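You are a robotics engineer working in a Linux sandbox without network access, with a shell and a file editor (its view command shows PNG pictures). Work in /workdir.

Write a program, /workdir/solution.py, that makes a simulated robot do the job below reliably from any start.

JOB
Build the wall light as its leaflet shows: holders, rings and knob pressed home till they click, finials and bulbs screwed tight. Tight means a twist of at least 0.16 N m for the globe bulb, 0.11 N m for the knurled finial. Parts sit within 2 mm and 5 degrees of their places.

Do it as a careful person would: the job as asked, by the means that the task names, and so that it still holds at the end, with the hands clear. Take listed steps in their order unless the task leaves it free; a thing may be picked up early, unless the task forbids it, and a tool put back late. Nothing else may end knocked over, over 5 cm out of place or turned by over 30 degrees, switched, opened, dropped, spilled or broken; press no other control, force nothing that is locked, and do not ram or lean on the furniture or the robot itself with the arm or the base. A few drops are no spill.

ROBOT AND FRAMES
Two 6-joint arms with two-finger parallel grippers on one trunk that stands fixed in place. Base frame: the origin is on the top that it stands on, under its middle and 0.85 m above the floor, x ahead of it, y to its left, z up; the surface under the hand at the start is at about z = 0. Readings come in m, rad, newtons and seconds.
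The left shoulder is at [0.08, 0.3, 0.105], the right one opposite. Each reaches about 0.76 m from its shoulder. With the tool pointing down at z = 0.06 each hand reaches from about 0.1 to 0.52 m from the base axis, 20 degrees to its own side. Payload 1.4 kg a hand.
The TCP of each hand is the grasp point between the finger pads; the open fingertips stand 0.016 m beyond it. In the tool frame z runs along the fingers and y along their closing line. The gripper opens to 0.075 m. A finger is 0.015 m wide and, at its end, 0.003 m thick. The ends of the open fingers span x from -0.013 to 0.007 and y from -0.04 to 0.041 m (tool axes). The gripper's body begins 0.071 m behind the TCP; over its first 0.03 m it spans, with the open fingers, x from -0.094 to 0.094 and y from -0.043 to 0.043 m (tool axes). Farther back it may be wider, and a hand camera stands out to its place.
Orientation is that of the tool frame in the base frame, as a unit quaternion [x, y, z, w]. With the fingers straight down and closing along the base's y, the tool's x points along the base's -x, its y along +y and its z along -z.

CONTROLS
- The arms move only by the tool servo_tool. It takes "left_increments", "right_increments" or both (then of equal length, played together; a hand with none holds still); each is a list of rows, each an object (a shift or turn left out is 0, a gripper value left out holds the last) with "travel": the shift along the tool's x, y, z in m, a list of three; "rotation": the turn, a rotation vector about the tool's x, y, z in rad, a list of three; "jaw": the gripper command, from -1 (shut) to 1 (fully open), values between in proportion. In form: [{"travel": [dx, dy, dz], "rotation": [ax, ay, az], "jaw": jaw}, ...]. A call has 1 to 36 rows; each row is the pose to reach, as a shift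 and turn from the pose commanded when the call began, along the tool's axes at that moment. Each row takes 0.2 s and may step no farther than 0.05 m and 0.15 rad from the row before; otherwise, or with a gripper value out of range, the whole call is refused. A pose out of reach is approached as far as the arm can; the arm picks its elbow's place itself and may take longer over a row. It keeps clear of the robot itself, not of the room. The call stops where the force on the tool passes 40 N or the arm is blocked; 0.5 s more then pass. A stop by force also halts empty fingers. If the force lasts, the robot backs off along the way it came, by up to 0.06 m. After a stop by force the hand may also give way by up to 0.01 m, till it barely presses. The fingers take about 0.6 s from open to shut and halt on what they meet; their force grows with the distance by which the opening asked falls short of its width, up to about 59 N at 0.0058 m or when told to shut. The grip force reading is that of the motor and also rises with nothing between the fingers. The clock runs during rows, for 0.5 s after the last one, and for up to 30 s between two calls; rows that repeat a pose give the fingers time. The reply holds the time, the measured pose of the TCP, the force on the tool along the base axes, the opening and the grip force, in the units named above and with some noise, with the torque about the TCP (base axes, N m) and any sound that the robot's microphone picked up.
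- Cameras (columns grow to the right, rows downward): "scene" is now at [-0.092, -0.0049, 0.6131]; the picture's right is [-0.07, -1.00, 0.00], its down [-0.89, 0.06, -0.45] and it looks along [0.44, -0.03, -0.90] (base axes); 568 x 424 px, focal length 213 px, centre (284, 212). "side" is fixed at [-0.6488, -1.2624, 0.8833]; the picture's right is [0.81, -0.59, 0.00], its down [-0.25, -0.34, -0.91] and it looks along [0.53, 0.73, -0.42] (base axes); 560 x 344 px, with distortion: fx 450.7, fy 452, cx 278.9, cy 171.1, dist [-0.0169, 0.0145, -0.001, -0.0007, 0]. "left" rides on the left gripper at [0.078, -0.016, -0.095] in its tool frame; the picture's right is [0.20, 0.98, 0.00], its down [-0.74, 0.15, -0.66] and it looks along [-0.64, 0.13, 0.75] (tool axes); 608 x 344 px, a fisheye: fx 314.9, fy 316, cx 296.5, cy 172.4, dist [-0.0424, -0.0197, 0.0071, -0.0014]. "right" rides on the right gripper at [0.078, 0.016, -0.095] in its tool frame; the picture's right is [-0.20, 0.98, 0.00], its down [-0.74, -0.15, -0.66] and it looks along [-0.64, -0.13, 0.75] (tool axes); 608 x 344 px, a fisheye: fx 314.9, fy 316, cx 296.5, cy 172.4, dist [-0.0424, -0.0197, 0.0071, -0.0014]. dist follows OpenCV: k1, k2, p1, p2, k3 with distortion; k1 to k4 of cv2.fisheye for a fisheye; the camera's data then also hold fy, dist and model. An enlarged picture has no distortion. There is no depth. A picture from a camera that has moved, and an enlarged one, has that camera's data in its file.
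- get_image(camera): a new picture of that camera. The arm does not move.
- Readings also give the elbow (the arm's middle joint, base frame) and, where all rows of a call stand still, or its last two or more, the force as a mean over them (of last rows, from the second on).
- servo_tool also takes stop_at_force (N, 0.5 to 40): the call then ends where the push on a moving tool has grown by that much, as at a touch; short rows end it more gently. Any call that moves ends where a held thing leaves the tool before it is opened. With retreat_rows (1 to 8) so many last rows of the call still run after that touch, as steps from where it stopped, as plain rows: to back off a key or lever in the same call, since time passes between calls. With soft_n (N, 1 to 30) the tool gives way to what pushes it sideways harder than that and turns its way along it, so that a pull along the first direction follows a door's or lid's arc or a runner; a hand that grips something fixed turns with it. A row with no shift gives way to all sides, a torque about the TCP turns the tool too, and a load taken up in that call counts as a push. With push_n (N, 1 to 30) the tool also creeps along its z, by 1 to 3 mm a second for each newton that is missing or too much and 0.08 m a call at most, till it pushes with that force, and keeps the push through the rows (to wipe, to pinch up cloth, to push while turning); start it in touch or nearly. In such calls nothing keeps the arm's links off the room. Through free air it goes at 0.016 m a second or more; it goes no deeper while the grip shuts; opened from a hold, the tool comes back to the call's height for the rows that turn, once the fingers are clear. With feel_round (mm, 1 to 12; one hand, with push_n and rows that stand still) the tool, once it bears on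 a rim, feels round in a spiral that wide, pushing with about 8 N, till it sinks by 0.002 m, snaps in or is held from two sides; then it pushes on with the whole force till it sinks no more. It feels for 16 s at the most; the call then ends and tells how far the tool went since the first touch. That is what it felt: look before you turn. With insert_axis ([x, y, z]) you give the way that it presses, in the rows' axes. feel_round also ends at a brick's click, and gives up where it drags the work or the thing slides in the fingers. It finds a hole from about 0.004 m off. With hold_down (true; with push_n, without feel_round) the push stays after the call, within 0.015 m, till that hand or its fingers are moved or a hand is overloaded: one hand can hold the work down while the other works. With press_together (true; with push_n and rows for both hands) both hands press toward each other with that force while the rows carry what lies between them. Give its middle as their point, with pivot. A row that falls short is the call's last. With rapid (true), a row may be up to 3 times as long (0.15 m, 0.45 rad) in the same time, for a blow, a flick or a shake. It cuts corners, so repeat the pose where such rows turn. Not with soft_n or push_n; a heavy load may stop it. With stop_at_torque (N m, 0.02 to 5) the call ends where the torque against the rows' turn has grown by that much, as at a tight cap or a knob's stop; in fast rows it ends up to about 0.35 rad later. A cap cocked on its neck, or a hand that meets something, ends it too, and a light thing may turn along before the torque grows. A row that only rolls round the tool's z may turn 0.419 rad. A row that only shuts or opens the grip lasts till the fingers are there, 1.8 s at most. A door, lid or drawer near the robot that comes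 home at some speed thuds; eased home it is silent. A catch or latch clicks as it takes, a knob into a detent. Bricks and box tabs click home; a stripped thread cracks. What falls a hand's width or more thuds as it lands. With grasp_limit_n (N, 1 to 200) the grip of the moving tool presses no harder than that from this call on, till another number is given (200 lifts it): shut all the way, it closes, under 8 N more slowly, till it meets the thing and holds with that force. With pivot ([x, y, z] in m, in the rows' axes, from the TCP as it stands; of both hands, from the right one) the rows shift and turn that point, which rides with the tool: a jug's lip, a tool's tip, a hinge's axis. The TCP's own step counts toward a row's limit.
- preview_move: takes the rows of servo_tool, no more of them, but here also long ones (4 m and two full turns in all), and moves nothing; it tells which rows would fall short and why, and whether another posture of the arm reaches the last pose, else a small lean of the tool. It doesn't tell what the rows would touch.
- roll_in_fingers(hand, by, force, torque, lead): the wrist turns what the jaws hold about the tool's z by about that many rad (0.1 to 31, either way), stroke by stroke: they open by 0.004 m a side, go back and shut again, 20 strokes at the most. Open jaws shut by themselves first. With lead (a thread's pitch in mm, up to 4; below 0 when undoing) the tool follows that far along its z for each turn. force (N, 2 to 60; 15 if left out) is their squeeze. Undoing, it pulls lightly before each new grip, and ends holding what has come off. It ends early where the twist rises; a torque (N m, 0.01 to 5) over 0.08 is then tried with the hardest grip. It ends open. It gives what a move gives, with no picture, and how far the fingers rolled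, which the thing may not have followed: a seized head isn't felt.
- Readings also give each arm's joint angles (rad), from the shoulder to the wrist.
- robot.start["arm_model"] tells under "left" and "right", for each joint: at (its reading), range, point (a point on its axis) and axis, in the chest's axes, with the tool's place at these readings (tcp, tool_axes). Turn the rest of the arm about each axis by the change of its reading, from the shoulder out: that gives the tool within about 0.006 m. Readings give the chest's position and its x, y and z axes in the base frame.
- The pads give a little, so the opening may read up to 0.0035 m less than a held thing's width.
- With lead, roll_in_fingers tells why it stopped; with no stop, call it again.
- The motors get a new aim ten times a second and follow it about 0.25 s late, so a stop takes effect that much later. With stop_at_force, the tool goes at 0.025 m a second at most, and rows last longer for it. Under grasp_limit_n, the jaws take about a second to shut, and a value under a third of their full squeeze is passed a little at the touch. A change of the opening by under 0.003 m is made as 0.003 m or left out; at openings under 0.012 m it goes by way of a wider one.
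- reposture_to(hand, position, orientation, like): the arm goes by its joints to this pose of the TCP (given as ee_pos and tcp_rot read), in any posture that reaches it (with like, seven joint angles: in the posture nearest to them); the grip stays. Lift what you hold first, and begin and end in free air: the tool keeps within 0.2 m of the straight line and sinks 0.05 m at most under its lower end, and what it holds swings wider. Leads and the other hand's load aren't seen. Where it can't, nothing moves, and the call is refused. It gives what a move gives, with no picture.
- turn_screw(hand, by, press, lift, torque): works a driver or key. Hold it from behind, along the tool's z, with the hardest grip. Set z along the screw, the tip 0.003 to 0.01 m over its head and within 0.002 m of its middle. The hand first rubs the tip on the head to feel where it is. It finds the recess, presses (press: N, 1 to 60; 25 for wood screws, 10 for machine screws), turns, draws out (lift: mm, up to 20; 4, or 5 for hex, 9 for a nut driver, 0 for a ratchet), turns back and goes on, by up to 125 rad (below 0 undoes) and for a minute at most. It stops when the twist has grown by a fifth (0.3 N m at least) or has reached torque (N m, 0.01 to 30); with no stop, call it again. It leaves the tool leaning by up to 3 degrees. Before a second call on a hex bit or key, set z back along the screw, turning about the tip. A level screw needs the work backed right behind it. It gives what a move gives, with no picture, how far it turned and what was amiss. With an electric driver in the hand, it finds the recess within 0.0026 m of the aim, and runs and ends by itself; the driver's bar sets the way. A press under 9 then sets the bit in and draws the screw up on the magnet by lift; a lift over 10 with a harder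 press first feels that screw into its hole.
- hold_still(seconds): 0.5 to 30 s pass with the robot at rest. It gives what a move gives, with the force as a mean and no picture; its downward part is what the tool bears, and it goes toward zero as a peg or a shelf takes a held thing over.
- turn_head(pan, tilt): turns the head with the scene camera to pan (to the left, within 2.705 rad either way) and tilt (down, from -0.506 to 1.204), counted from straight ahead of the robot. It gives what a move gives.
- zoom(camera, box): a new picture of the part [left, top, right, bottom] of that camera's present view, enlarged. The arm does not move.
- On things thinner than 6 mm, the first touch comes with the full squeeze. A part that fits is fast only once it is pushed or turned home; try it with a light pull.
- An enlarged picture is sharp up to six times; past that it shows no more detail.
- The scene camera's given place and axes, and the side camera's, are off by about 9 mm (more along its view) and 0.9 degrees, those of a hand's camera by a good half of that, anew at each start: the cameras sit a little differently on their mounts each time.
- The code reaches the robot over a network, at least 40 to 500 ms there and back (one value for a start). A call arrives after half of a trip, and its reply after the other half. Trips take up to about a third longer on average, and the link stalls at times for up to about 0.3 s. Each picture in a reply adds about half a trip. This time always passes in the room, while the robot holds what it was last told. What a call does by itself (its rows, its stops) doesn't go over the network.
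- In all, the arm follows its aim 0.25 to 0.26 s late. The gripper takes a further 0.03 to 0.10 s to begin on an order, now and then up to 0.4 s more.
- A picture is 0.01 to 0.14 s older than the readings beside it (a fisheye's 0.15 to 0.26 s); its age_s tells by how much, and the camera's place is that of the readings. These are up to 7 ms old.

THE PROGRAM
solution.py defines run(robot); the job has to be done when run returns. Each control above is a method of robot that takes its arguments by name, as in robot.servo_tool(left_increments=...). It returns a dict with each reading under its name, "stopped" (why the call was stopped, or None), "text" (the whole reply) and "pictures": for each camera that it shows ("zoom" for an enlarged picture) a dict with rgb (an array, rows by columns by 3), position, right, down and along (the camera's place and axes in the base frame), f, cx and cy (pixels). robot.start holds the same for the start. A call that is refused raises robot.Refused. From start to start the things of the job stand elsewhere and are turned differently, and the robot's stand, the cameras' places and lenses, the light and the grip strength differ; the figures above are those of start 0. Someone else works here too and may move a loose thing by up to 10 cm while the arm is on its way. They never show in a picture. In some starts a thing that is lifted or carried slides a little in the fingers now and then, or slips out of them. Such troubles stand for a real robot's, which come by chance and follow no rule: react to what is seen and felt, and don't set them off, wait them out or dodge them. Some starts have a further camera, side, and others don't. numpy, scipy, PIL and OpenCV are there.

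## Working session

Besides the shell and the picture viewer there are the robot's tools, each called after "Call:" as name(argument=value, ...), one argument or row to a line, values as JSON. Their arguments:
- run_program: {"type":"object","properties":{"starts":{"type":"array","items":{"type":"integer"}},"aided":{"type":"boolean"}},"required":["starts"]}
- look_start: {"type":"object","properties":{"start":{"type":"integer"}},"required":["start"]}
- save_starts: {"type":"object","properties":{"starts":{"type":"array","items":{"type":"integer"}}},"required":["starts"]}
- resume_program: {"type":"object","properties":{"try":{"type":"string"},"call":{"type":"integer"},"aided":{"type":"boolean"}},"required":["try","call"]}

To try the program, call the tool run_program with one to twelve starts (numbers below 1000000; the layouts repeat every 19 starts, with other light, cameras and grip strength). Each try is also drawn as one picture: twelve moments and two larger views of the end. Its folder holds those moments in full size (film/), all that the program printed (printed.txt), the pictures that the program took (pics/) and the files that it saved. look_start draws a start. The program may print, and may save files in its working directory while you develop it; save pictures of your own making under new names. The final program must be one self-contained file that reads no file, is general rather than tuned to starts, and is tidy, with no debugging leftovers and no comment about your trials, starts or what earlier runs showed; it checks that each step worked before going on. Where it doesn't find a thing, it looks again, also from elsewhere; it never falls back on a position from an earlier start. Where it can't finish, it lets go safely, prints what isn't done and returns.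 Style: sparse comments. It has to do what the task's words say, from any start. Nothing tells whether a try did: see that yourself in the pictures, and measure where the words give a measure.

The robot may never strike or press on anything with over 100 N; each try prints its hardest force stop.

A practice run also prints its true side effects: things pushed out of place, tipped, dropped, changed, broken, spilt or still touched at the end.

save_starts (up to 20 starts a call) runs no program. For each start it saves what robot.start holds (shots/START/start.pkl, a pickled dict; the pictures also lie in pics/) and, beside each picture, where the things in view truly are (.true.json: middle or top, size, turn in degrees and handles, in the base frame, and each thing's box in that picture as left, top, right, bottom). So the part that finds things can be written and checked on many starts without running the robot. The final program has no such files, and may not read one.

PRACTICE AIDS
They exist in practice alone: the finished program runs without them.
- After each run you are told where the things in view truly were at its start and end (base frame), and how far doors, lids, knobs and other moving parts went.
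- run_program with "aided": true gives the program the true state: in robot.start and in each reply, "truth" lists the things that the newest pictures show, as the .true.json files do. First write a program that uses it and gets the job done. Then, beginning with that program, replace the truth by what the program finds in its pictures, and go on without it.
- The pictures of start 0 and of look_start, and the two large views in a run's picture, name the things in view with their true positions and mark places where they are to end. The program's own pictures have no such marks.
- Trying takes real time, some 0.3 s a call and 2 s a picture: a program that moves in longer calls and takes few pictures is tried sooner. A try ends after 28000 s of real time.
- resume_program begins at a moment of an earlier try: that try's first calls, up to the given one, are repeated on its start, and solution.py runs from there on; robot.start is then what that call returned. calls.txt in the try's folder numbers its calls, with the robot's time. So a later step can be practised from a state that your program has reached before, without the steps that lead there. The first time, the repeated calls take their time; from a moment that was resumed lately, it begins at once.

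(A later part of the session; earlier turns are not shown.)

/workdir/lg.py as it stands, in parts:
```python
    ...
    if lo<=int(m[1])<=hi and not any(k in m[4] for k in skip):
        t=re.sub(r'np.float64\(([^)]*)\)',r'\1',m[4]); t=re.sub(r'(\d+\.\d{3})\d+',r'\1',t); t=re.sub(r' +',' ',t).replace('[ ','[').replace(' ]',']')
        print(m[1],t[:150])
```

```bash
cd /workdir && grep -n checkpoint runs/042_start81/log.txt | tail -1; awk '/checkpoint bulb2/{f=1} f' runs/042_start81/log.txt | sed 's/np.float64//g; s/  */ /g' | cut -c1-200 | head -120
```

```text
489: 899 2528.9 261.7 == checkpoint bulb2 call 899
 899 2528.9 261.7 == checkpoint bulb2 call 899
 899 2528.9 267.8 plan knob left direct cost 2.16 [113.84 612.54 9.94] lean 36 0.30 0.038 0.94 0.038 [311.19 199.4 31.5 ] 0.001
 903 2548.7 268.8 refind knob [(0.7), (0.8)] [-0.29 -1.59 2.1 ] [0. 0. 1.] True
 906 2555.7 268.8 at part None [-0.2 0.38 -0.26] [0. 0.9 2.2]
 907 2558.0 268.8 gripped 0.0207 28.7 [-0.87 0.49 -1.44]
 911 2566.5 270.2 held knob 0.80 [ 0.36 -0.45 -2.84 -1.87 -15.47 1.34] 0.85 [ 1.15 -0.78 -4.1 2.65 4.6 -1.91]
 912 2566.5 271.0 board 0.71 689 [-2.12 -0.97 0.88 -4.3 1.93 2.85]
 917 2578.7 271.1 probe [ 0.48 0.42 15.2 ] [ 4.09 -0.66 11.1 ] 12.0 [-0.8 1.7 8.5]
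 922 2588.3 271.1 probe [ 0.84 -0.28 15.41] [ 3.6 -0.95 9.98] 12.0 [-0.4 0.5 8.2]
 923 2596.4 271.2 wiggle [ 5. -1.5] [4.41 0.27 8.99] [-1.5 -0.8 7.3]
 928 2605.7 271.2 probe [ 1.06 0.33 15.39] [ 2.27 -1.23 5.99] 12.0 [-0.9 -1.4 6.2]
 930 2615.2 271.3 wiggle [ 5. -1.5] [ 1.86 -1.3 6.14] [-3.1 2.2 6.8]
 935 2624.6 271.3 probe [-2.08 1.09 14.58] [ 2.24 -1.6 6.2 ] 12.0 [-1.8 1. 4.4]
 936 2632.8 271.4 wiggle [ 5. -1.5] [1.96 0.38 5.9 ] [-0.7 -2. 6.1]
 939 2640.1 271.4 probe [-0.68 -0.55 15.29] [ 2.13 -1.62 5.98] 12.0 [0.8 0.9 3.8]
 940 2648.1 271.5 wiggle [ 5. -1.5] [ 1.65 -0.52 5.97] [ 0.2 -1.8 5.6]
 943 2655.0 271.5 probe [ 0.27 -0.64 15.54] [ 2.38 -2.15 6.01] 12.0 [ 0.5 -1.3 6.9]
 944 2662.7 271.5 wiggle [ 5. -1.5] [ 1.77 -0.62 5.72] [-3.2 1.2 5.4]
 948 2667.2 272.4 held knob 0.40 [ 0.07 1.23 -0.05 -2.66 1.29 1.85] 0.87 [ 1.37 0.24 -4.85 -10.96 393.14 8.82]
 949 2671.5 272.7 * servo_tool stopped in row 5 (left hand): the force on the tool changed by as much as was asked; the commanded pose now lies on the row's line, as far along as the tool got ["stoppe
 951 2674.1 272.7 release 0.0338 0.034
 954 2680.9 278.9 fallen 0.82 [310. 192. 53.] [-0.06 0.17 -0.98]; 0.68 [312. 193. 47.] [ 0.31 -0.14 0.94];
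 954 2680.9 296.6 plan knob right cost 7.89 [310.26 191.76 53.39] lean -114 0.93 0.038 0.20 0.038 [240. -74.02 16. ] 0.001
 958 2719.4 298.5 refind knob [(0.43), (0.57)] [-20.38 -7.17 0.95] [-0.11 -0.04 -0.99] True
 958 2719.4 315.4 plan knob right cost 8.49 [289.88 184.58 54.34] lean -108 0.92 0.038 0.19 0.038 [240. -74.02 16. ] 0.001
 960 2741.5 316.1 refind knob [(0.33)] [-4.33 11.31 -8.25] [-0.1 -0.01 -0.99] True
 972 2765.7 324.7 fallen 0.92 [318. 192. 54.] [ 0.26 -0.14 0.95]; 0.59 [289. 352. 14.] [-0.12 -0.62 -0.77];
 972 2765.7 328.6 plan knob right direct cost 2.72 [317.6 191.71 54.08] lean -42 0.97 0.038 0.86 0.038 [310.67 201.41 31.5 ] 0.001
 976 2789.3 331.0 refind knob [(0.27), (0.55)] [ -9.67 0.83 -10.51] [-0.4 0.84 0.36] True
 976 2789.3 338.7 plan knob left direct cost 3.87 [307.93 192.55 43.57] lean 30 1.52 0.028 1.22 0.038 [310.67 201.41 31.5 ] -0.002
 978 2809.2 357.2 plan knob left direct cost 4.07 [307.93 192.55 43.57] lean 36 1.67 0.028 1.31 0.038 [310.67 201.41 31.5 ] -0.002
 978 2809.2 379.7 plan knob left direct cost 4.09 [307.93 192.55 43.57] lean 36 1.70 0.028 1.31 0.038 [310.67 201.41 31.5 ] -0.002
 978 2809.2 397.5 plan knob left direct cost 4.33 [307.93 192.55 43.57] lean -12 1.67 0.028 1.85 0.028 [310.67 201.41 31.5 ] -0.002
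 980 2845.4 405.7 refind knob [(0.39)] [ 7.04 8.84 -5. ] [-0.4 0.82 0.4 ] True
 980 2845.4 419.8 plan knob left cost 9.72 [288.5 351.92 14.31] lean -120 1.81 0.028 0.37 0.038 [240. -34.02 16. ] -0.002
 982 2866.2 420.8 refind knob [(0.02)] [-0.02 16.87 3.1 ] [-0.06 -0.65 -0.76] True
 984 2871.9 428.1 fallen 0.84 [310. 193. 44.] [-0.12 0.23 -0.97]; 0.72 [313. 192. 60.] [-0.38 -0.07 -0.92];
 984 2871.9 444.0 plan knob right cost 7.83 [310.22 193.41 43.74] lean -114 0.87 0.038 0.20 0.038 [240. -74.02 16. ] 0.001
 988 2910.2 446.4 refind knob [(0.55), (0.63)] [-21.39 -9.83 10.92] [-0.07 -0.03 -1. ] True
 988 2910.2 462.5 plan knob right cost 8.20 [288.83 183.58 54.67] lean -114 0.83 0.038 0.20 0.038 [240. -74.02 16. ] 0.001
 990 2933.7 463.2 refind knob [(0.12)] [ 0.47 8.16 -3.93] [-0.02 -0.04 -1. ] True
1003 2960.7 471.3 fallen 0.96 [318. 192. 53.] [-0.24 0.14 -0.96]; 0.64 [278. 338. 34.] [-0.16 -0.63 -0.76];
1003 2960.7 487.1 plan knob right cost 7.45 [277.51 337.58 34.12] lean -84 0.65 0.038 0.01 0.038 [240. -74.02 16. ] 0.001
1008 2998.5 488.9 refind knob [(0.09), (0.61)] [ -0.24 -18.61 -21.49] [-0.04 0.31 0.95] True
1008 2998.5 493.7 plan knob left direct cost 2.26 [277.28 318.97 12.63] lean 36 0.21 0.038 0.94 0.038 [310.67 201.41 31.5 ] 0.001
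1013 3021.9 494.6 refind knob [(0.21)] [-2.22 1.56 15.72] [-0. 0.62 0.79] True
1013 3021.9 509.1 plan knob right cost 7.89 [317.54 192.13 52.65] lean -102 1.11 0.038 0.04 0.038 [240. -74.02 16. ] 0.001
1017 3051.4 512.4 refind knob [(0.46), (0.46)] [ 0.97 6.81 -15.12] [-0.46 0.13 -0.88] True
1021 3068.9 520.1 fallen 0.82 [311. 195. 37.] [-0.14 0.32 -0.94]; 0.64 [313. 195. 40.] [-0.68 -0.04 -0.73];
1021 3068.9 538.0 plan knob right cost 8.69 [311.2 195.35 36.93] lean -114 1.43 0.028 0.20 0.038 [240. -74.02 16. ] 0.001
1026 3110.6 540.1 refind knob [(0.34)] [13.68 6.4 -2.88] [-0.45 0.15 -0.88] True
1030 3127.1 548.7 fallen 0.82 [311. 192. 51.] [-0.09 0.19 -0.98]; 0.62 [312. 195. 39.] [-0.26 -0.32 0.91];
1030 3127.1 566.3 plan knob right cost 7.86 [310.91 191.96 51.4 ] lean -114 0.90 0.038 0.20 0.038 [240. -74.02 16. ] 0.001
1034 3167.7 568.5 refind knob [(0.45), (0.41)] [ 3.21 3.91 -8.87] [-0.36 0.21 -0.91] True
1034 3167.7 586.6 plan knob left cost 8.05 [210.98 350.81 15.74] lean -96 0.03 0.038 0.19 0.038 [240. -34.02 16. ] -0.002
1038 3201.2 587.2 refind knob [(0.07)] [-4.74 11.61 1.16] [-1. -0.01 0.04] True
1040 3205.5 595.4 fallen 0.80 [311. 191. 53.] [ 0.07 -0.21 0.98]; 0.80 [314. 190. 61.] [-0.47 -0.04 -0.88];
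1040 3205.5 613.9 plan knob right cost 7.27 [314. 190.48 61.1 ] lean -102 0.64 0.038 0.04 0.038 [240. -74.02 16. ] 0.001
1044 3246.2 615.8 refind knob [(0.06), (0.57)] [-22.65 -4.37 -8.29] [-0.13 -0.02 -0.99] True
1044 3246.2 634.9 plan knob right cost 8.50 [291.36 186.11 52.81] lean -108 0.93 0.038 0.19 0.038 [240. -74.02 16. ] 0.001
1046 3270.9 635.5 refind knob [(0.58)] [ 4.8 6.57 -13.83] [-0.42 0.13 -0.9 ] True
1046 3270.9 648.4 plan knob right cost 8.31 [296.16 192.67 38.98] lean -102 0.98 0.038 0.04 0.038 [240. -74.02 16. ] 0.001
1049 3288.3 649.2 refind knob [(0.72)] [17.65 7.26 -1.25] [-0.57 0.05 -0.82] True
1049 3288.3 665.8 plan knob right cost 7.75 [313.81 199.94 37.74] lean -102 0.82 0.038 0.04 0.038 [240. -74.02 16. ] 0.001
1051 3308.8 666.7 refind knob [(0.63)] [ 1.02 -0.44 -0.6 ] [-0.56 0.05 -0.82] True
1055 3317.4 666.7 at part None [-0.55 -0.26 -0.41] [0.3 1.2 1.8]
1056 3319.7 666.7 gripped 0.0201 26.8 [-0.74 0.54 -1.75]
1059 3326.4 667.5 held knob 0.98 [ -0.83 0.17 -1.98 0.52 -14.61 -2.46] 1.00 [ -0.44 0.33 -2.52 0.08 -24.11 -0.35]
1063 3334.3 667.5 set down [-0.79 0.02 3.36] [1.5 3.6 5.5]
1064 3336.2 667.5 release 0.0338 0.034
1065 3338.4 672.9 plan knob right direct cost 2.39 [239.21 -73.96 16. ] lean -42 0.50 0.038 0.86 0.038 [310.67 201.41 31.5 ] 0.001
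1067 3345.5 673.6 refind knob [(0.61), (0.75)] [-0.52 0.28 2.39] [0.61 0.79 0.05] True
1067 3345.5 678.5 plan knob left direct cost 2.83 [238.69 -73.68 18.39] lean -42 0.58 0.038 1.36 0.028 [310.67 201.41 31.5 ] 0.001
1071 3366.9 679.7 refind knob [(0.73), (0.81)] [ 1.95 1.33 -2.25] [-0.61 -0.79 -0.08] True
1071 3366.9 684.0 plan knob right direct cost 2.46 [240.64 -72.35 16.14] lean -42 0.59 0.038 0.83 0.038 [310.67 201.41 31.5 ] 0.001
1077 3389.6 684.8 refind knob [(0.67), (0.7)] [-1.8 -0.98 0.45] [-0.6 -0.8 -0.08] True
1084 3401.2 684.9 at part None [ 0.31 -0.55 -0.2 ] [ 1. -0.5 2.1]
1085 3403.5 684.9 gripped 0.0194 28.2 [ 0.31 -0.36 -0.12]
1088 3413.3 686.3 held knob 0.56 [-0.27 -0.09 -0.16 -0.57 0.26 -0.52] 0.69 [ 0.04 -0.46 0.01 -1.53 65.69 -1.29]
1089 3413.3 687.1 board 0.58 544 [ 5.1 0.19 1.33 3.36 -2.68 12.41]
1094 3426.4 687.1 probe [-0.28 -0.75 16.71] [ 0.71 2.01 10.99] 12.0 [ 0.1 -2.1 4.1]
1099 3437.1 687.2 probe [ 0.3 -1.02 13.36] [ 1.82 2.75 10.81] 12.0 [-1.1 1.4 5.7]
1104 3448.5 687.2 probe [ 0.8 4.02 17.8 ] [ 1.73 2.59 10.84] 12.0 [-0.3 0.4 5.7]
1109 3459.8 687.3 probe [-0.55 0.36 13.19] [ 1.18 1.94 10.95] 12.0 [-0.3 -1.6 3.6]
1114 3470.8 687.3 probe [-1.56 0.6 15.04] [ 1.44 2.17 10.86] 12.0 [-0.9 -3.5 4.5]
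1119 3481.9 687.4 probe [ 0.13 -0.5 15.14] [ 2.36 0.62 11.14] 12.0 [0. 3.1 6.3]
1122 3488.4 688.3 held knob 0.96 [-0.37 -0.2 0.47 -0.97 0.99 -0.89] 0.93 [-0.54 -0.22 0.66 -1.25 1.44 -1.14]
1126 3496.4 688.3 set down [0.36 0.74 2.4 ] [ 0.1 -0.3 3.5]
1127 3498.0 688.3 release 0.0338 0.0337
1128 3500.3 694.9 plan knob right direct cost 1.76 [240.5 -73.27 14. ] lean -30 0.28 0.038 0.90 0.032 [310.07 196.07 31.5 ] 0.001
1130 3510.6 695.9 refind knob [(0.76), (0.78)] [ 0.78 -0.82 1.16] [-0. -0. 1.] True
1134 3518.8 695.9 at part None [ 0.02 -0.12 -0.19] [ 0.3 -1.2 1.1]
1135 3521.0 695.9 gripped 0.0211 28.7 [-0.09 -0.87 -2.7 ]
1138 3527.3 697.0 held knob 0.67 [ 0.55 -0.53 -3.01 -2.06 -16.36 -1.2 ] 0.85 [ 0.87 -0.28 -4.11 -0.89 -73.58 -0.48]
1140 3531.1 697.8 held knob 0.84 [ 0.03 -0.01 -0.02 -1.22 0.85 -0.84] 0.85 [ -0.17 -0.35 0. 1.14 -42.06 0.92]
1141 3531.1 698.9 board 0.56 393 [ 0.25 0.59 1.48 5.1 -2. -0.53]
1146 3544.1 699.0 probe [ 0.36 1.32 17.45] [ 2.02 -0.16 10.28] 12.0 [-0.1 -2.2 5.5]
1148 3554.0 699.0 wiggle [ 5. -1.5] [ 1.68 2. 11.59] [-1.7 -2.8 2. ]
1153 3563.6 699.1 probe [ 0.72 -0.52 13.7 ] [ 1.37 -0.74 10.17] 12.0 [-0.6 -1.3 5.5]
1155 3574.5 699.2 wiggle [ 5. -1.5] [ 1.21 0.63 10.84] [-1.3 -5.6 1.8]
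1160 3584.7 699.2 probe [ 0.37 1.8 15.56] [ 1.33 1.61 10.16] 12.0 [-0.2 -1.4 7.3]
1162 3594.6 699.3 wiggle [ 5. -1.5] [ 1.84 0.8 10.97] [-1.6 -5. 1.8]
1167 3604.6 699.3 probe [-1.26 -1.12 13.59] [-0.45 1.37 9.39] 12.0 [0.6 2.9 7. ]
1169 3614.9 699.4 wiggle [ 5. -1.5] [ 0.46 2.15 10.86] [ 1.3 -1.3 2.6]
1173 3623.6 699.4 probe [-0.79 -0.18 15.89] [-1.2 -0.05 9.84] 12.0 [-0.3 1.5 6.5]
1175 3633.9 699.5 wiggle [ 5. -1.5] [ 1.17 3.34 11.46] [-1.8 3.4 3.8]
1180 3643.8 699.5 probe [-0.19 -1.51 15.05] [ 2.16 -1.58 10.04] 12.0 [-0.7 -1.1 5. ]
1182 3653.8 699.6 wiggle [ 5. -1.5] [ 2.29 0.44 11.22] [-1.6 0.3 3.5]
1185 3658.1 700.4 held knob 0.83 [ 0.6 0.05 -0.44 1.64 -0.27 1.12] 0.85 [ 0.27 -0.27 -0.18 2.52 -36.67 1.76]
1186 3658.1 701.3 board 0.52 350 [-0.97 -2.3 1.68 6.66 -1.25 4.45]
1191 3670.8 701.3 probe [-0.26 0.02 15.43] [-0.08 0.46 9.72] 12.0 [-1.4 -2.1 5.3]
1193 3682.4 701.4 wiggle [ 5. -1.5] [ 1.59 2.6 11.81] [0.2 5.8 4.1]
1196 3689.7 701.4 probe [ 0.82 0.05 15.82] [ 2.24 1.72 10.46] 12.0 [ 0. -1.4 5.8]
1201 3700.8 701.5 probe [ 0.05 0.4 14.38] [1.14 2.1 9.99] 12.0 [ 0.3 -0.7 4.4]
1203 3711.5 701.5 wiggle [ 5. -1.5] [ 1.04 1.77 11.49] [-1.9 0. 1.5]
1208 3721.4 701.6 probe [-0.43 0.04 11.9 ] [0.09 1.96 9.55] 12.0 [-0.2 0.5 5.8]
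1210 3731.8 701.6 wiggle [ 5. -1.5] [ 1.81 2.46 11.16] [-1.5 -7.5 1.4]
1212 3738.7 701.6 probe [-0.35 -0.72 16.36] [ 0.26 1.2 10.02] 12.0 [-1.1 0. 6.2]
1214 3750.2 701.7 wiggle [ 5. -1.5] [ 1.97 2.55 11.04] [-1. -2.7 2.3]
1219 3760.3 701.8 probe [-0.02 -0.81 15.76] [ 0.96 0.09 10.15] 12.0 [-0.3 4.2 7.4]
```

```bash
cd /workdir && cat src/b_vision.py
```

```text
# ------------------------------------------------------------------ vision

GREY, BLUE, GREEN, RED = vec(.33, .34, .33), vec(0, 0, 1), vec(0, 1, 0), vec(1, 0, 0)
WARM, ORANGE, ANY = vec(.6, .4, -1), vec(1, -.4, -.6), vec(0, 0, 0)
WOOD = vec(205, 166, 108)
AROUND = np.array([unit(v) for v in itertools.product((-1, 0, 1), repeat=3) if any(v)])


def camera_pose(picture):
    u, _, v = np.linalg.svd(np.c_[picture['right'], picture['down'], picture['along']])
    return pose(u @ v, picture['position'])


class View:
    """A pinhole picture; T is the best guess of the camera's pose."""

    def __init__(self, picture):
        self.rgb = picture['rgb']
        self.f, self.centre = picture['f'], vec(picture['cx'] - 0.5, picture['cy'] - 0.5)
        self.T = self.told = camera_pose(picture)
        self.size = vec(self.rgb.shape[1], self.rgb.shape[0])
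        self.blocked = np.zeros(self.rgb.shape[:2], np.uint8)
        self.layers, self.cov, self.wood = {}, np.zeros((6, 6)), WOOD

    def reduced(self, k):
        small = copy.copy(self)
        small.size, small.f, small.centre, small.layers = self.size // k, self.f / k, (self.centre + 0.5) / k - 0.5, {}
        w, h = small.size.astype(int)
        small.rgb = cv2.resize(self.rgb[:h * k, :w * k], (w, h), interpolation=cv2.INTER_AREA)
        small.blocked = self.blocked[k // 2::k, k // 2::k][:h, :w].copy()
        return small

    def wood_colour(self):
        """The colour of the bench top as this camera shows it."""
        uv = self.project([(x, y, 0) for x in np.arange(0.02, 0.44, 0.008) for y in np.arange(-0.5, 0.7, 0.008)])
        colours = sample(self.rgb, uv[self.usable(uv)][None])[0].astype(float)
        t = np.log(colours + 8)
        colours = colours[(t[:, 1] - t[:, 2] > 0.25) & (t[:, 0] - t[:, 1] > 0.06) & (t[:, 1] > 4.5)]
        return np.median(colours[colours[:, 1] >= np.median(colours[:, 1])], 0) if len(colours) > 100 else None

    def tint(self, name):
        """Which pixels have this colour, judged against the wood."""
        if name not in self.layers:
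            rgb = cv2.GaussianBlur(self.rgb.astype(np.float32), (0, 0), 0.9) * (WOOD / self.wood).astype(np.float32)
            t = np.log(rgb + 8) - np.log(WOOD + 8).astype(np.float32)
            red, yellow, light = t[..., 0] - t[..., 1], t[..., 1] - t[..., 2], t[..., 1]
            shade = np.minimum(light, 0)
            redder, yellower = red + 0.3 * shade, yellow + 0.4 * shade
            green = (red < -0.29) & (yellow > -0.37) & (yellow < 0.1) & (light > -1.3)
            brass = ((yellower > 0.17) & (redder < 0.16 + 0.3 * yellower)) | ((yellow > 0.12) & (red < -0.08)) | (yellow > 0.5)
            self.layers.update(
                green=green, white=(yellow < -0.18) & (red > -0.29) & (light > -0.4),
                black=((light < -1.05) & (red < 0.16)) | ((light < -0.3) & (yellow < -0.27) & (red > -0.29)),
                shiny=brass | (cv2.GaussianBlur(self.rgb[..., 1], (3, 3), 0) > 243),
                amber=(redder > 0.07) & (yellower > 0.03) & (light > -0.9),
                wood=(abs(redder + 0.02) < 0.11) & (yellower < 0.17) & (yellower > -0.2) & (light > -0.9))
        return self.layers[name]

    def doubt(self, T, spread):
        """The twists by which a thing at T may seem off: its own spread and the camera's."""
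        A = adjoint(inv(T))
        return np.linalg.cholesky(A @ self.cov @ A.T + spread @ spread.T + 1e-12 * np.eye(6))

    def tone(self, blur=0.8):
        if blur not in self.layers:
            self.layers[blur] = cv2.GaussianBlur(np.log(self.rgb.astype(np.float32) + 25), (0, 0), blur)
        return self.layers[blur]

    def response(self, cue, slack):
        """For 16 directions: is there an edge of this cue within slack pixels? At half size."""
        key = tuple(cue), slack
        if key not in self.layers:
            gx, gy = (cv2.Sobel(self.tone(), cv2.CV_32F, *d, scale=0.25) for d in ((1, 0), (0, 1)))
            if cue.any():
                gx, gy = gx @ cue.astype(np.float32), gy @ cue.astype(np.float32)
            else:
                k = (gx * gx + gy * gy).argmax(2)[..., None]
                gx, gy = np.take_along_axis(gx, k, 2)[..., 0], np.take_along_axis(gy, k, 2)[..., 0]
            size, way = cv2.cartToPolar(gx, gy)
            size = np.clip((size - 0.04) / 0.16, 0, 1) * (self.blocked == 0)
            disc = cv2.getStructuringElement(cv2.MORPH_ELLIPSE, (2 * slack + 1,) * 2)
            maps = []
            for k in range(16):
                agree = np.cos(way - np.float32(k * math.pi / 8))
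                m = (255 * size * np.clip(((agree if cue.any() else abs(agree)) - 0.85) / 0.1, 0, 1)).astype(np.uint8)
                maps.append(cv2.blur(cv2.dilate(m, disc), (slack | 1,) * 2)[::2, ::2])
            self.layers[key] = np.array(maps)
        return self.layers[key]

    def pixels(self, points):
        points = np.asarray(points)
        return self.f * points[..., :2] / np.maximum(points[..., 2:], 1e-4) + self.centre

    def project(self, points):
        return self.pixels(apply(inv(self.T), points))

    def rays(self, uv):
        xy = (np.asarray(uv, float) - self.centre) / self.f
        return np.concatenate([xy, np.ones(xy.shape[:-1] + (1,))], -1)

    def on_level(self, uv, z):
        d = self.rays(uv) @ self.T[:3, :3].T
        return self.T[:3, 3] + d * ((z - self.T[2, 3]) / d[..., 2:])

    def block(self, points, radius=0.0):
        """Masks the hull of balls round these points."""
        p = (apply(inv(self.T), points)[:, None] + radius * AROUND).reshape(-1, 3)
        p = p[p[:, 2] > 0.01]
        if len(p):
            cv2.fillConvexPoly(self.blocked, cv2.convexHull(self.pixels(p).clip(-9000, 9000).astype(np.int32)), 1)

    def without(self, shape, T):
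        """A copy in which the edges of a known shape are masked."""
        other = copy.copy(self)
        other.blocked, other.layers = self.blocked.copy(), {}
        trace, px = Trace(self, shape, inv(self.T) @ T), self.f / norm(T[:3, 3] - self.T[:3, 3])
        for uv, along in zip(trace.uv, trace.normal[:, ::-1] * (1, -1) * 0.0016 * px):
            cv2.line(other.blocked, *(tuple((uv + s * along).round().astype(int)) for s in (-1, 1)), 1, round(0.002 * px))
        return other

    def usable(self, uv, border=3):
        ok = ((uv >= border) & (uv < self.size - 1 - border)).all(-1)
        ij = np.where(ok[..., None], uv, 0).astype(int)
        return ok & (self.blocked[ij[..., 1], ij[..., 0]] == 0)


def sample(image, uv):
    uv = np.asarray(uv, np.float32)
    return cv2.remap(image, uv[..., 0], uv[..., 1], cv2.INTER_LINEAR, borderMode=cv2.BORDER_REPLICATE)


class Shape:
    """Edges to look for and the solids that may hide them. An edge's cue is the colour mix that rises inwards."""

    def __init__(self):
        self.fixed, self.turned, self.solids = [], [], []

    def edge(self, points, tangents, inward, cue, front=0.0, back=0.0):
        """It is seen where the normal front faces the eye or the normal back does, but not both."""
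        self.fixed.append((points, *(np.broadcast_to(v, points.shape) for v in (tangents, inward, cue, front, back))))
        return self

    def line(self, a, b, inward, cue, step=0.002, front=0.0, back=0.0):
        a, b = vec(*a), vec(*b)
        n = max(2, int(norm(b - a) / step))
        return self.edge(a + np.outer((np.arange(n) + 0.5) / n, b - a), unit(b - a), inward, cue, front, back)

    def oblong(self, half_x, half_y, z, cue, y=0.0, trim=0.002, between=None):
        """With between, it is a silhouette: the crease of two faces whose normals rise by these angles."""
        for out, along, a, b, step in ((EY, EX, half_y, half_x, 0.003), (EX, EY, half_x, half_y, 0.0015)):
            for s in (-1, 1):
                middle, half = vec(0, y, z) + s * a * out, (b - trim) * along
                faces = [s * out * math.cos(e) + EZ * math.sin(e) for e in between or ()]
                self.line(middle - half, middle + half, -unit(sum(faces)) if faces else -s * out, cue, step, *faces)
        return self

    def circle(self, r, z, cue, at=(0, 0), n=48, side=0, face=0, faces=None):
        """With side it counts only on the near (1) or far half, with face only when seen from above (1) or below."""
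        a = np.linspace(0, 2 * math.pi, n, endpoint=False)
        out = np.c_[np.cos(a), np.sin(a), 0 * a]
        normals = [nr * out + nz * EZ for nr, nz in faces or [(side, face)]]
        return self.edge(vec(*at, z) + r * out, np.c_[-out[:, 1], out[:, 0], 0 * a], -sum(normals) if faces else -out,
                         cue, *normals)

    def outline(self, profile, cue, at=(0, 0), step=0.0014):
        """The silhouette of a round body with the given (radius, height) profile, from the bottom up."""
        profile = np.array(profile, float)
        normals = [unit((dz, -dr)) for dr, dz in np.diff(profile, axis=0)]
        for (r, z), a, b in zip(profile[1:-1], normals, normals[1:]):
            if a[0] * b[1] - a[1] * b[0] > 0:
                self.circle(r, z, cue, at, max(12, int(2 * math.pi * r / step)), faces=(a, b))
        self.turned.append((profile, cue, vec(*at, 0), step))
        return self

    def block(self, low, high, holes=()):
        self.solids.append(('block', vec(*low), vec(*high), holes))
        return self

    def tube(self, inner, outer, low, high, at=(0, 0)):
        self.solids.append(('tube', vec(*at), inner, outer, low, high))
        return self

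    def ball(self, r, z, at=(0, 0)):
        self.solids.append(('ball', vec(*at, z), r))
        return self

    def add(self, other, x=0.0, y=0.0, z=0.0, edges=True):
        d = vec(x, y, z)
        if edges:
            self.fixed += [(g[0] + d,) + g[1:] for g in other.fixed]
            self.turned += [(profile + (0, z), c, at + (x, y, 0), step) for profile, c, at, step in other.turned]
        for s in other.solids:
            self.solids.append((s[0], s[1] + d, s[2] + d, ()) if s[0] == 'block' else (s[0], s[1] + d, s[2])
                               if s[0] == 'ball' else (s[0], s[1] + d[:2], s[2], s[3], s[4] + z, s[5] + z))
        return self

    def hides(self, points, eye):
        rays = eye - points
        length = np.linalg.norm(rays, axis=1)
        rays = rays / length[:, None] + 1e-9
        hidden = np.zeros(len(points), bool)
        slack = 0.0003

        def slab(low, high, axis):
            a, b = (low + slack - points[:, axis]) / rays[:, axis], (high - slack - points[:, axis]) / rays[:, axis]
            return np.minimum(a, b), np.maximum(a, b)

        def within(centre, r):
            o, d = points[:, :len(centre)] - centre, rays[:, :len(centre)]
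            a, b = (d * d).sum(1), (o * d).sum(1)
            disc = b * b - a * ((o * o).sum(1) - r * r)
            root = np.sqrt(np.maximum(disc, 0))
            return np.where(disc > 0, (-b - root) / a, 9), np.where(disc > 0, (-b + root) / a, -9)

        for s in self.solids:
            if s[0] == 'block':
                spans = [slab(s[1][k], s[2][k], k) for k in range(3)]
            elif s[0] == 'ball':
                spans = [within(s[1], s[2] - slack)]
            else:
                spans = [slab(s[4], s[5], 2), within(s[1], s[3] - slack)]
            first = np.max([a for a, _ in spans] + [0 * length], 0)
            last = np.min([b for _, b in spans] + [length], 0)
            hit = last > first
            for at, r in s[3] if s[0] == 'block' else [s[1:3]] if s[0] == 'tube' and s[2] > 0 else ():
                a, b = within(at, r + slack)
                hit &= (first < a) | (last > b)
            hidden |= hit
        return hidden

    def edges(self, eye):
        """Points, tangents, inward directions and cues of the edges seen from eye."""
        groups = list(self.fixed)
        for profile, cue, at, step in self.turned:
            e = eye - at
            far, bearing = math.hypot(e[0], e[1]) + 1e-9, math.atan2(e[1], e[0])
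            for (r0, z0), (r1, z1) in zip(profile[:-1], profile[1:]):
                span = math.hypot(r1 - r0, z1 - z0)
                nr, nz = (z1 - z0) / span, (r0 - r1) / span
                c = (nr * r0 - nz * (e[2] - z0)) / (nr * far + 1e-12)
                if abs(c) >= 0.995:
                    continue
                n = max(1, round(span / step))
                s = (np.arange(n)[:, None] + 0.5) / n
                for a in (bearing + math.acos(c), bearing - math.acos(c)):
                    out = heading(a)
                    groups.append((at + out * (r0 + s * (r1 - r0)) + EZ * (z0 + s * (z1 - z0)),
                                   np.tile(unit(out * (r1 - r0) + EZ * (z1 - z0)), (n, 1)),
                                   np.tile(-out * nr - EZ * nz, (n, 1)), np.tile(cue, (n, 1)), *np.zeros((2, n, 3))))
        points, tangents, inward, cues, front, back = (np.concatenate(g) for g in zip(*groups))
        seen = np.flatnonzero((((eye - points) * front).sum(1) >= 0) != (((eye - points) * back).sum(1) > 0))
        seen = seen[~self.hides(points[seen], eye)]
        return points[seen], tangents[seen], inward[seen], cues[seen]


class Trace:
    """The visible edges of a shape in a picture; C is the shape's pose in the camera's frame."""

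    def __init__(self, view, shape, C, cover=None, clip=True):
        eye = inv(C)[:3, 3]
        points, tangents, inward, cues = shape.edges(eye)
        inside = apply(C, points)
        uv = view.pixels(inside)
        keep = inside[:, 2] > 0.02
        if clip:
            keep &= view.usable(uv)
        for other, D in cover or ():
            keep &= ~other.hides(apply(inv(D), inside), inv(D)[:3, 3])
        t = view.pixels(apply(C, points + 1e-4 * tangents)) - uv
        normal = np.c_[-t[:, 1], t[:, 0]] / (np.linalg.norm(t, axis=1)[:, None] + 1e-12)
        normal *= np.where(((view.pixels(apply(C, points + 1e-4 * inward)) - uv) * normal).sum(1) < 0, -1, 1)[:, None]
        self.view, self.total = view, len(points)
        self.points, self.uv, self.normal, self.cues = points[keep], uv[keep], normal[keep], cues[keep]

    def search(self, reach):
        """Offsets along the normals to the likeliest edges, and their contrast."""
        steps = np.arange(-math.ceil(reach) - 2, math.ceil(reach) + 3, 1.0)
        along = np.c_[self.normal[:, 1], -self.normal[:, 0]]
        grid = self.uv[:, None] + steps[None, :, None] * self.normal[:, None]
        tone = self.view.tone()
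        rows = sum(sample(tone, grid + k * along[:, None]) for k in (-1.2, 0, 1.2)) / 3
        rise = rows[:, 2:] - rows[:, :-2]
        free = ~self.cues.any(1)
        g = np.where(free[:, None], 0.6 * np.linalg.norm(rise, axis=2), np.einsum('nsc,nc->ns', rise, self.cues))
        g = g * self.view.usable(grid[:, 1:-1], 0)
        peak = (g[:, 1:-1] >= g[:, :-2]) & (g[:, 1:-1] > g[:, 2:])
        score = np.sqrt(np.clip(g[:, 1:-1], 0, 0.4)) * peak * np.exp(-0.5 * (steps[2:-2] / reach) ** 2)
        k, i = score.argmax(1), np.arange(len(g))
        a, b, c = g[i, k], g[i, k + 1], g[i, k + 2]
        offset = steps[k + 2] + np.clip(0.5 * (a - c) / np.minimum(a - 2 * b + c, -1e-6), -1, 1)
        return offset, np.where(score[i, k] > 0, b, 0)

    def slopes(self, C):
        """How the edges move along their normals as the shape shifts and turns in its own frame."""
        p = apply(C, self.points)
        n = self.view.f / p[:, 2:] * np.c_[self.normal, -(self.normal * p[:, :2]).sum(1) / p[:, 2]] @ C[:3, :3]
        return np.c_[n, np.cross(self.points, n)]


def seek(view, shape, C, spread, cover=None, tries=3000, best=4):
    """The likeliest poses near C; spread's columns are the twists by which C may be off."""
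    trace = Trace(view, shape, C, cover, clip=False)
    if len(trace.points) < 8:
        return []
    rng = np.random.default_rng(len(trace.points))
    pick = rng.permutation(len(trace.points))[:260]
    points, cues = trace.points[pick].astype(np.float32), trace.cues[pick]
    ways = np.round(np.arctan2(trace.normal[pick, 1], trace.normal[pick, 0]) / (math.pi / 8)).astype(int) % 16
    kinds, kind = np.unique(cues, axis=0, return_inverse=True)
    moves = np.sqrt(np.median(((trace.slopes(C) @ spread) ** 2).sum(1)))

    def score(twists, slack):
        R = (C[:3, :3] @ Rotation.from_rotvec(twists[:, 3:]).as_matrix()).astype(np.float32)
        uv = view.pixels(points @ R.transpose(0, 2, 1) + apply(C, twists[:, :3]).astype(np.float32)[:, None])
        seen = view.usable(uv)
        ij = (np.where(seen[..., None], uv + 1, 0) / 2).astype(int)
        maps = np.array([view.response(c, slack) for c in kinds])
        hits = maps[kind.ravel(), ways, ij[..., 1], ij[..., 0]] / 255
        return np.where(seen, hits, 0.25).mean(1)

    z = rng.normal(size=(tries, spread.shape[1]))
    z[0] = 0
    scale = 1.0
    for count in (40, 20, 10, best):
        slack = min((2, 4, 8), key=lambda s: abs(s - 0.3 * moves * scale))
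        value = score(z @ spread.T, slack) - 0.003 * (z * z).sum(1)
        kept = []
        for i in np.argsort(-value)[:600]:
            if not kept or ((z[kept] - z[i]) ** 2).sum(1).min() > 0.1:
                kept.append(i)
                if len(kept) == count:
                    break
        leaders = z[kept]
        scale *= 0.42
        z = np.r_[leaders, np.repeat(leaders, tries // (2 * len(kept)), 0)]
        z[len(kept):] += scale * rng.normal(size=z[len(kept):].shape)
    return [C @ twist(spread @ v) for v in leaders]


class Fit:
    """A shape's pose C in the camera's frame, drawn to the picture's edges but held near a guess."""

    def __init__(self, view, shape, C, guess, spread, cover=None, reaches=(7, 5, 3, 2, 2)):
        self.view, self.C, self.quality, self.count, self.info = view, C, 0.0, 0, np.zeros((6, 6))
        stiffness = np.linalg.inv(spread @ spread.T + 1e-13 * np.eye(6))
        grain = max(1.0, 0.00025 * view.f / norm(C[:3, 3]))
        for reach in np.multiply(reaches, grain):
            trace = Trace(view, shape, self.C, cover)
            if len(trace.points) < 12:
                self.quality = 0.0
                return
            offset, contrast = trace.search(reach)
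            J, away, step = trace.slopes(self.C), untwist(inv(guess) @ self.C), np.zeros(6)
            sure = np.clip((contrast - 0.03) / 0.1, 0, 1) * 2 / reach
            for _ in range(4):
                weight = sure / (1 + ((offset - J @ step) / (0.3 * reach)) ** 2) ** 2
                self.info = J.T @ (J * weight[:, None])
                step = np.linalg.solve(self.info + stiffness, J.T @ (weight * offset) - stiffness @ away)
            self.C = self.C @ twist(step)
            good = (abs(offset - J @ step) < 1.2 * grain) & (contrast > 0.05)
            self.quality, self.count = good.sum() / max(len(good), 0.35 * trace.total), int(good.sum())
        self.T = view.T @ self.C


def find(view, shape, T, spread, cover=None, tries=3000, best=4):
    """The best fit of a shape thought to be at T, or None."""
    C, spread = inv(view.T) @ T, view.doubt(T, spread)
    starts = seek(view, shape, C, spread, cover, tries, best) if tries else []
    fits = [Fit(view, shape, D, C, spread, cover) for D in starts + [C]]
    fit = max(fits, key=lambda f: f.quality)
    return fit if fit.quality > 0 else None
```

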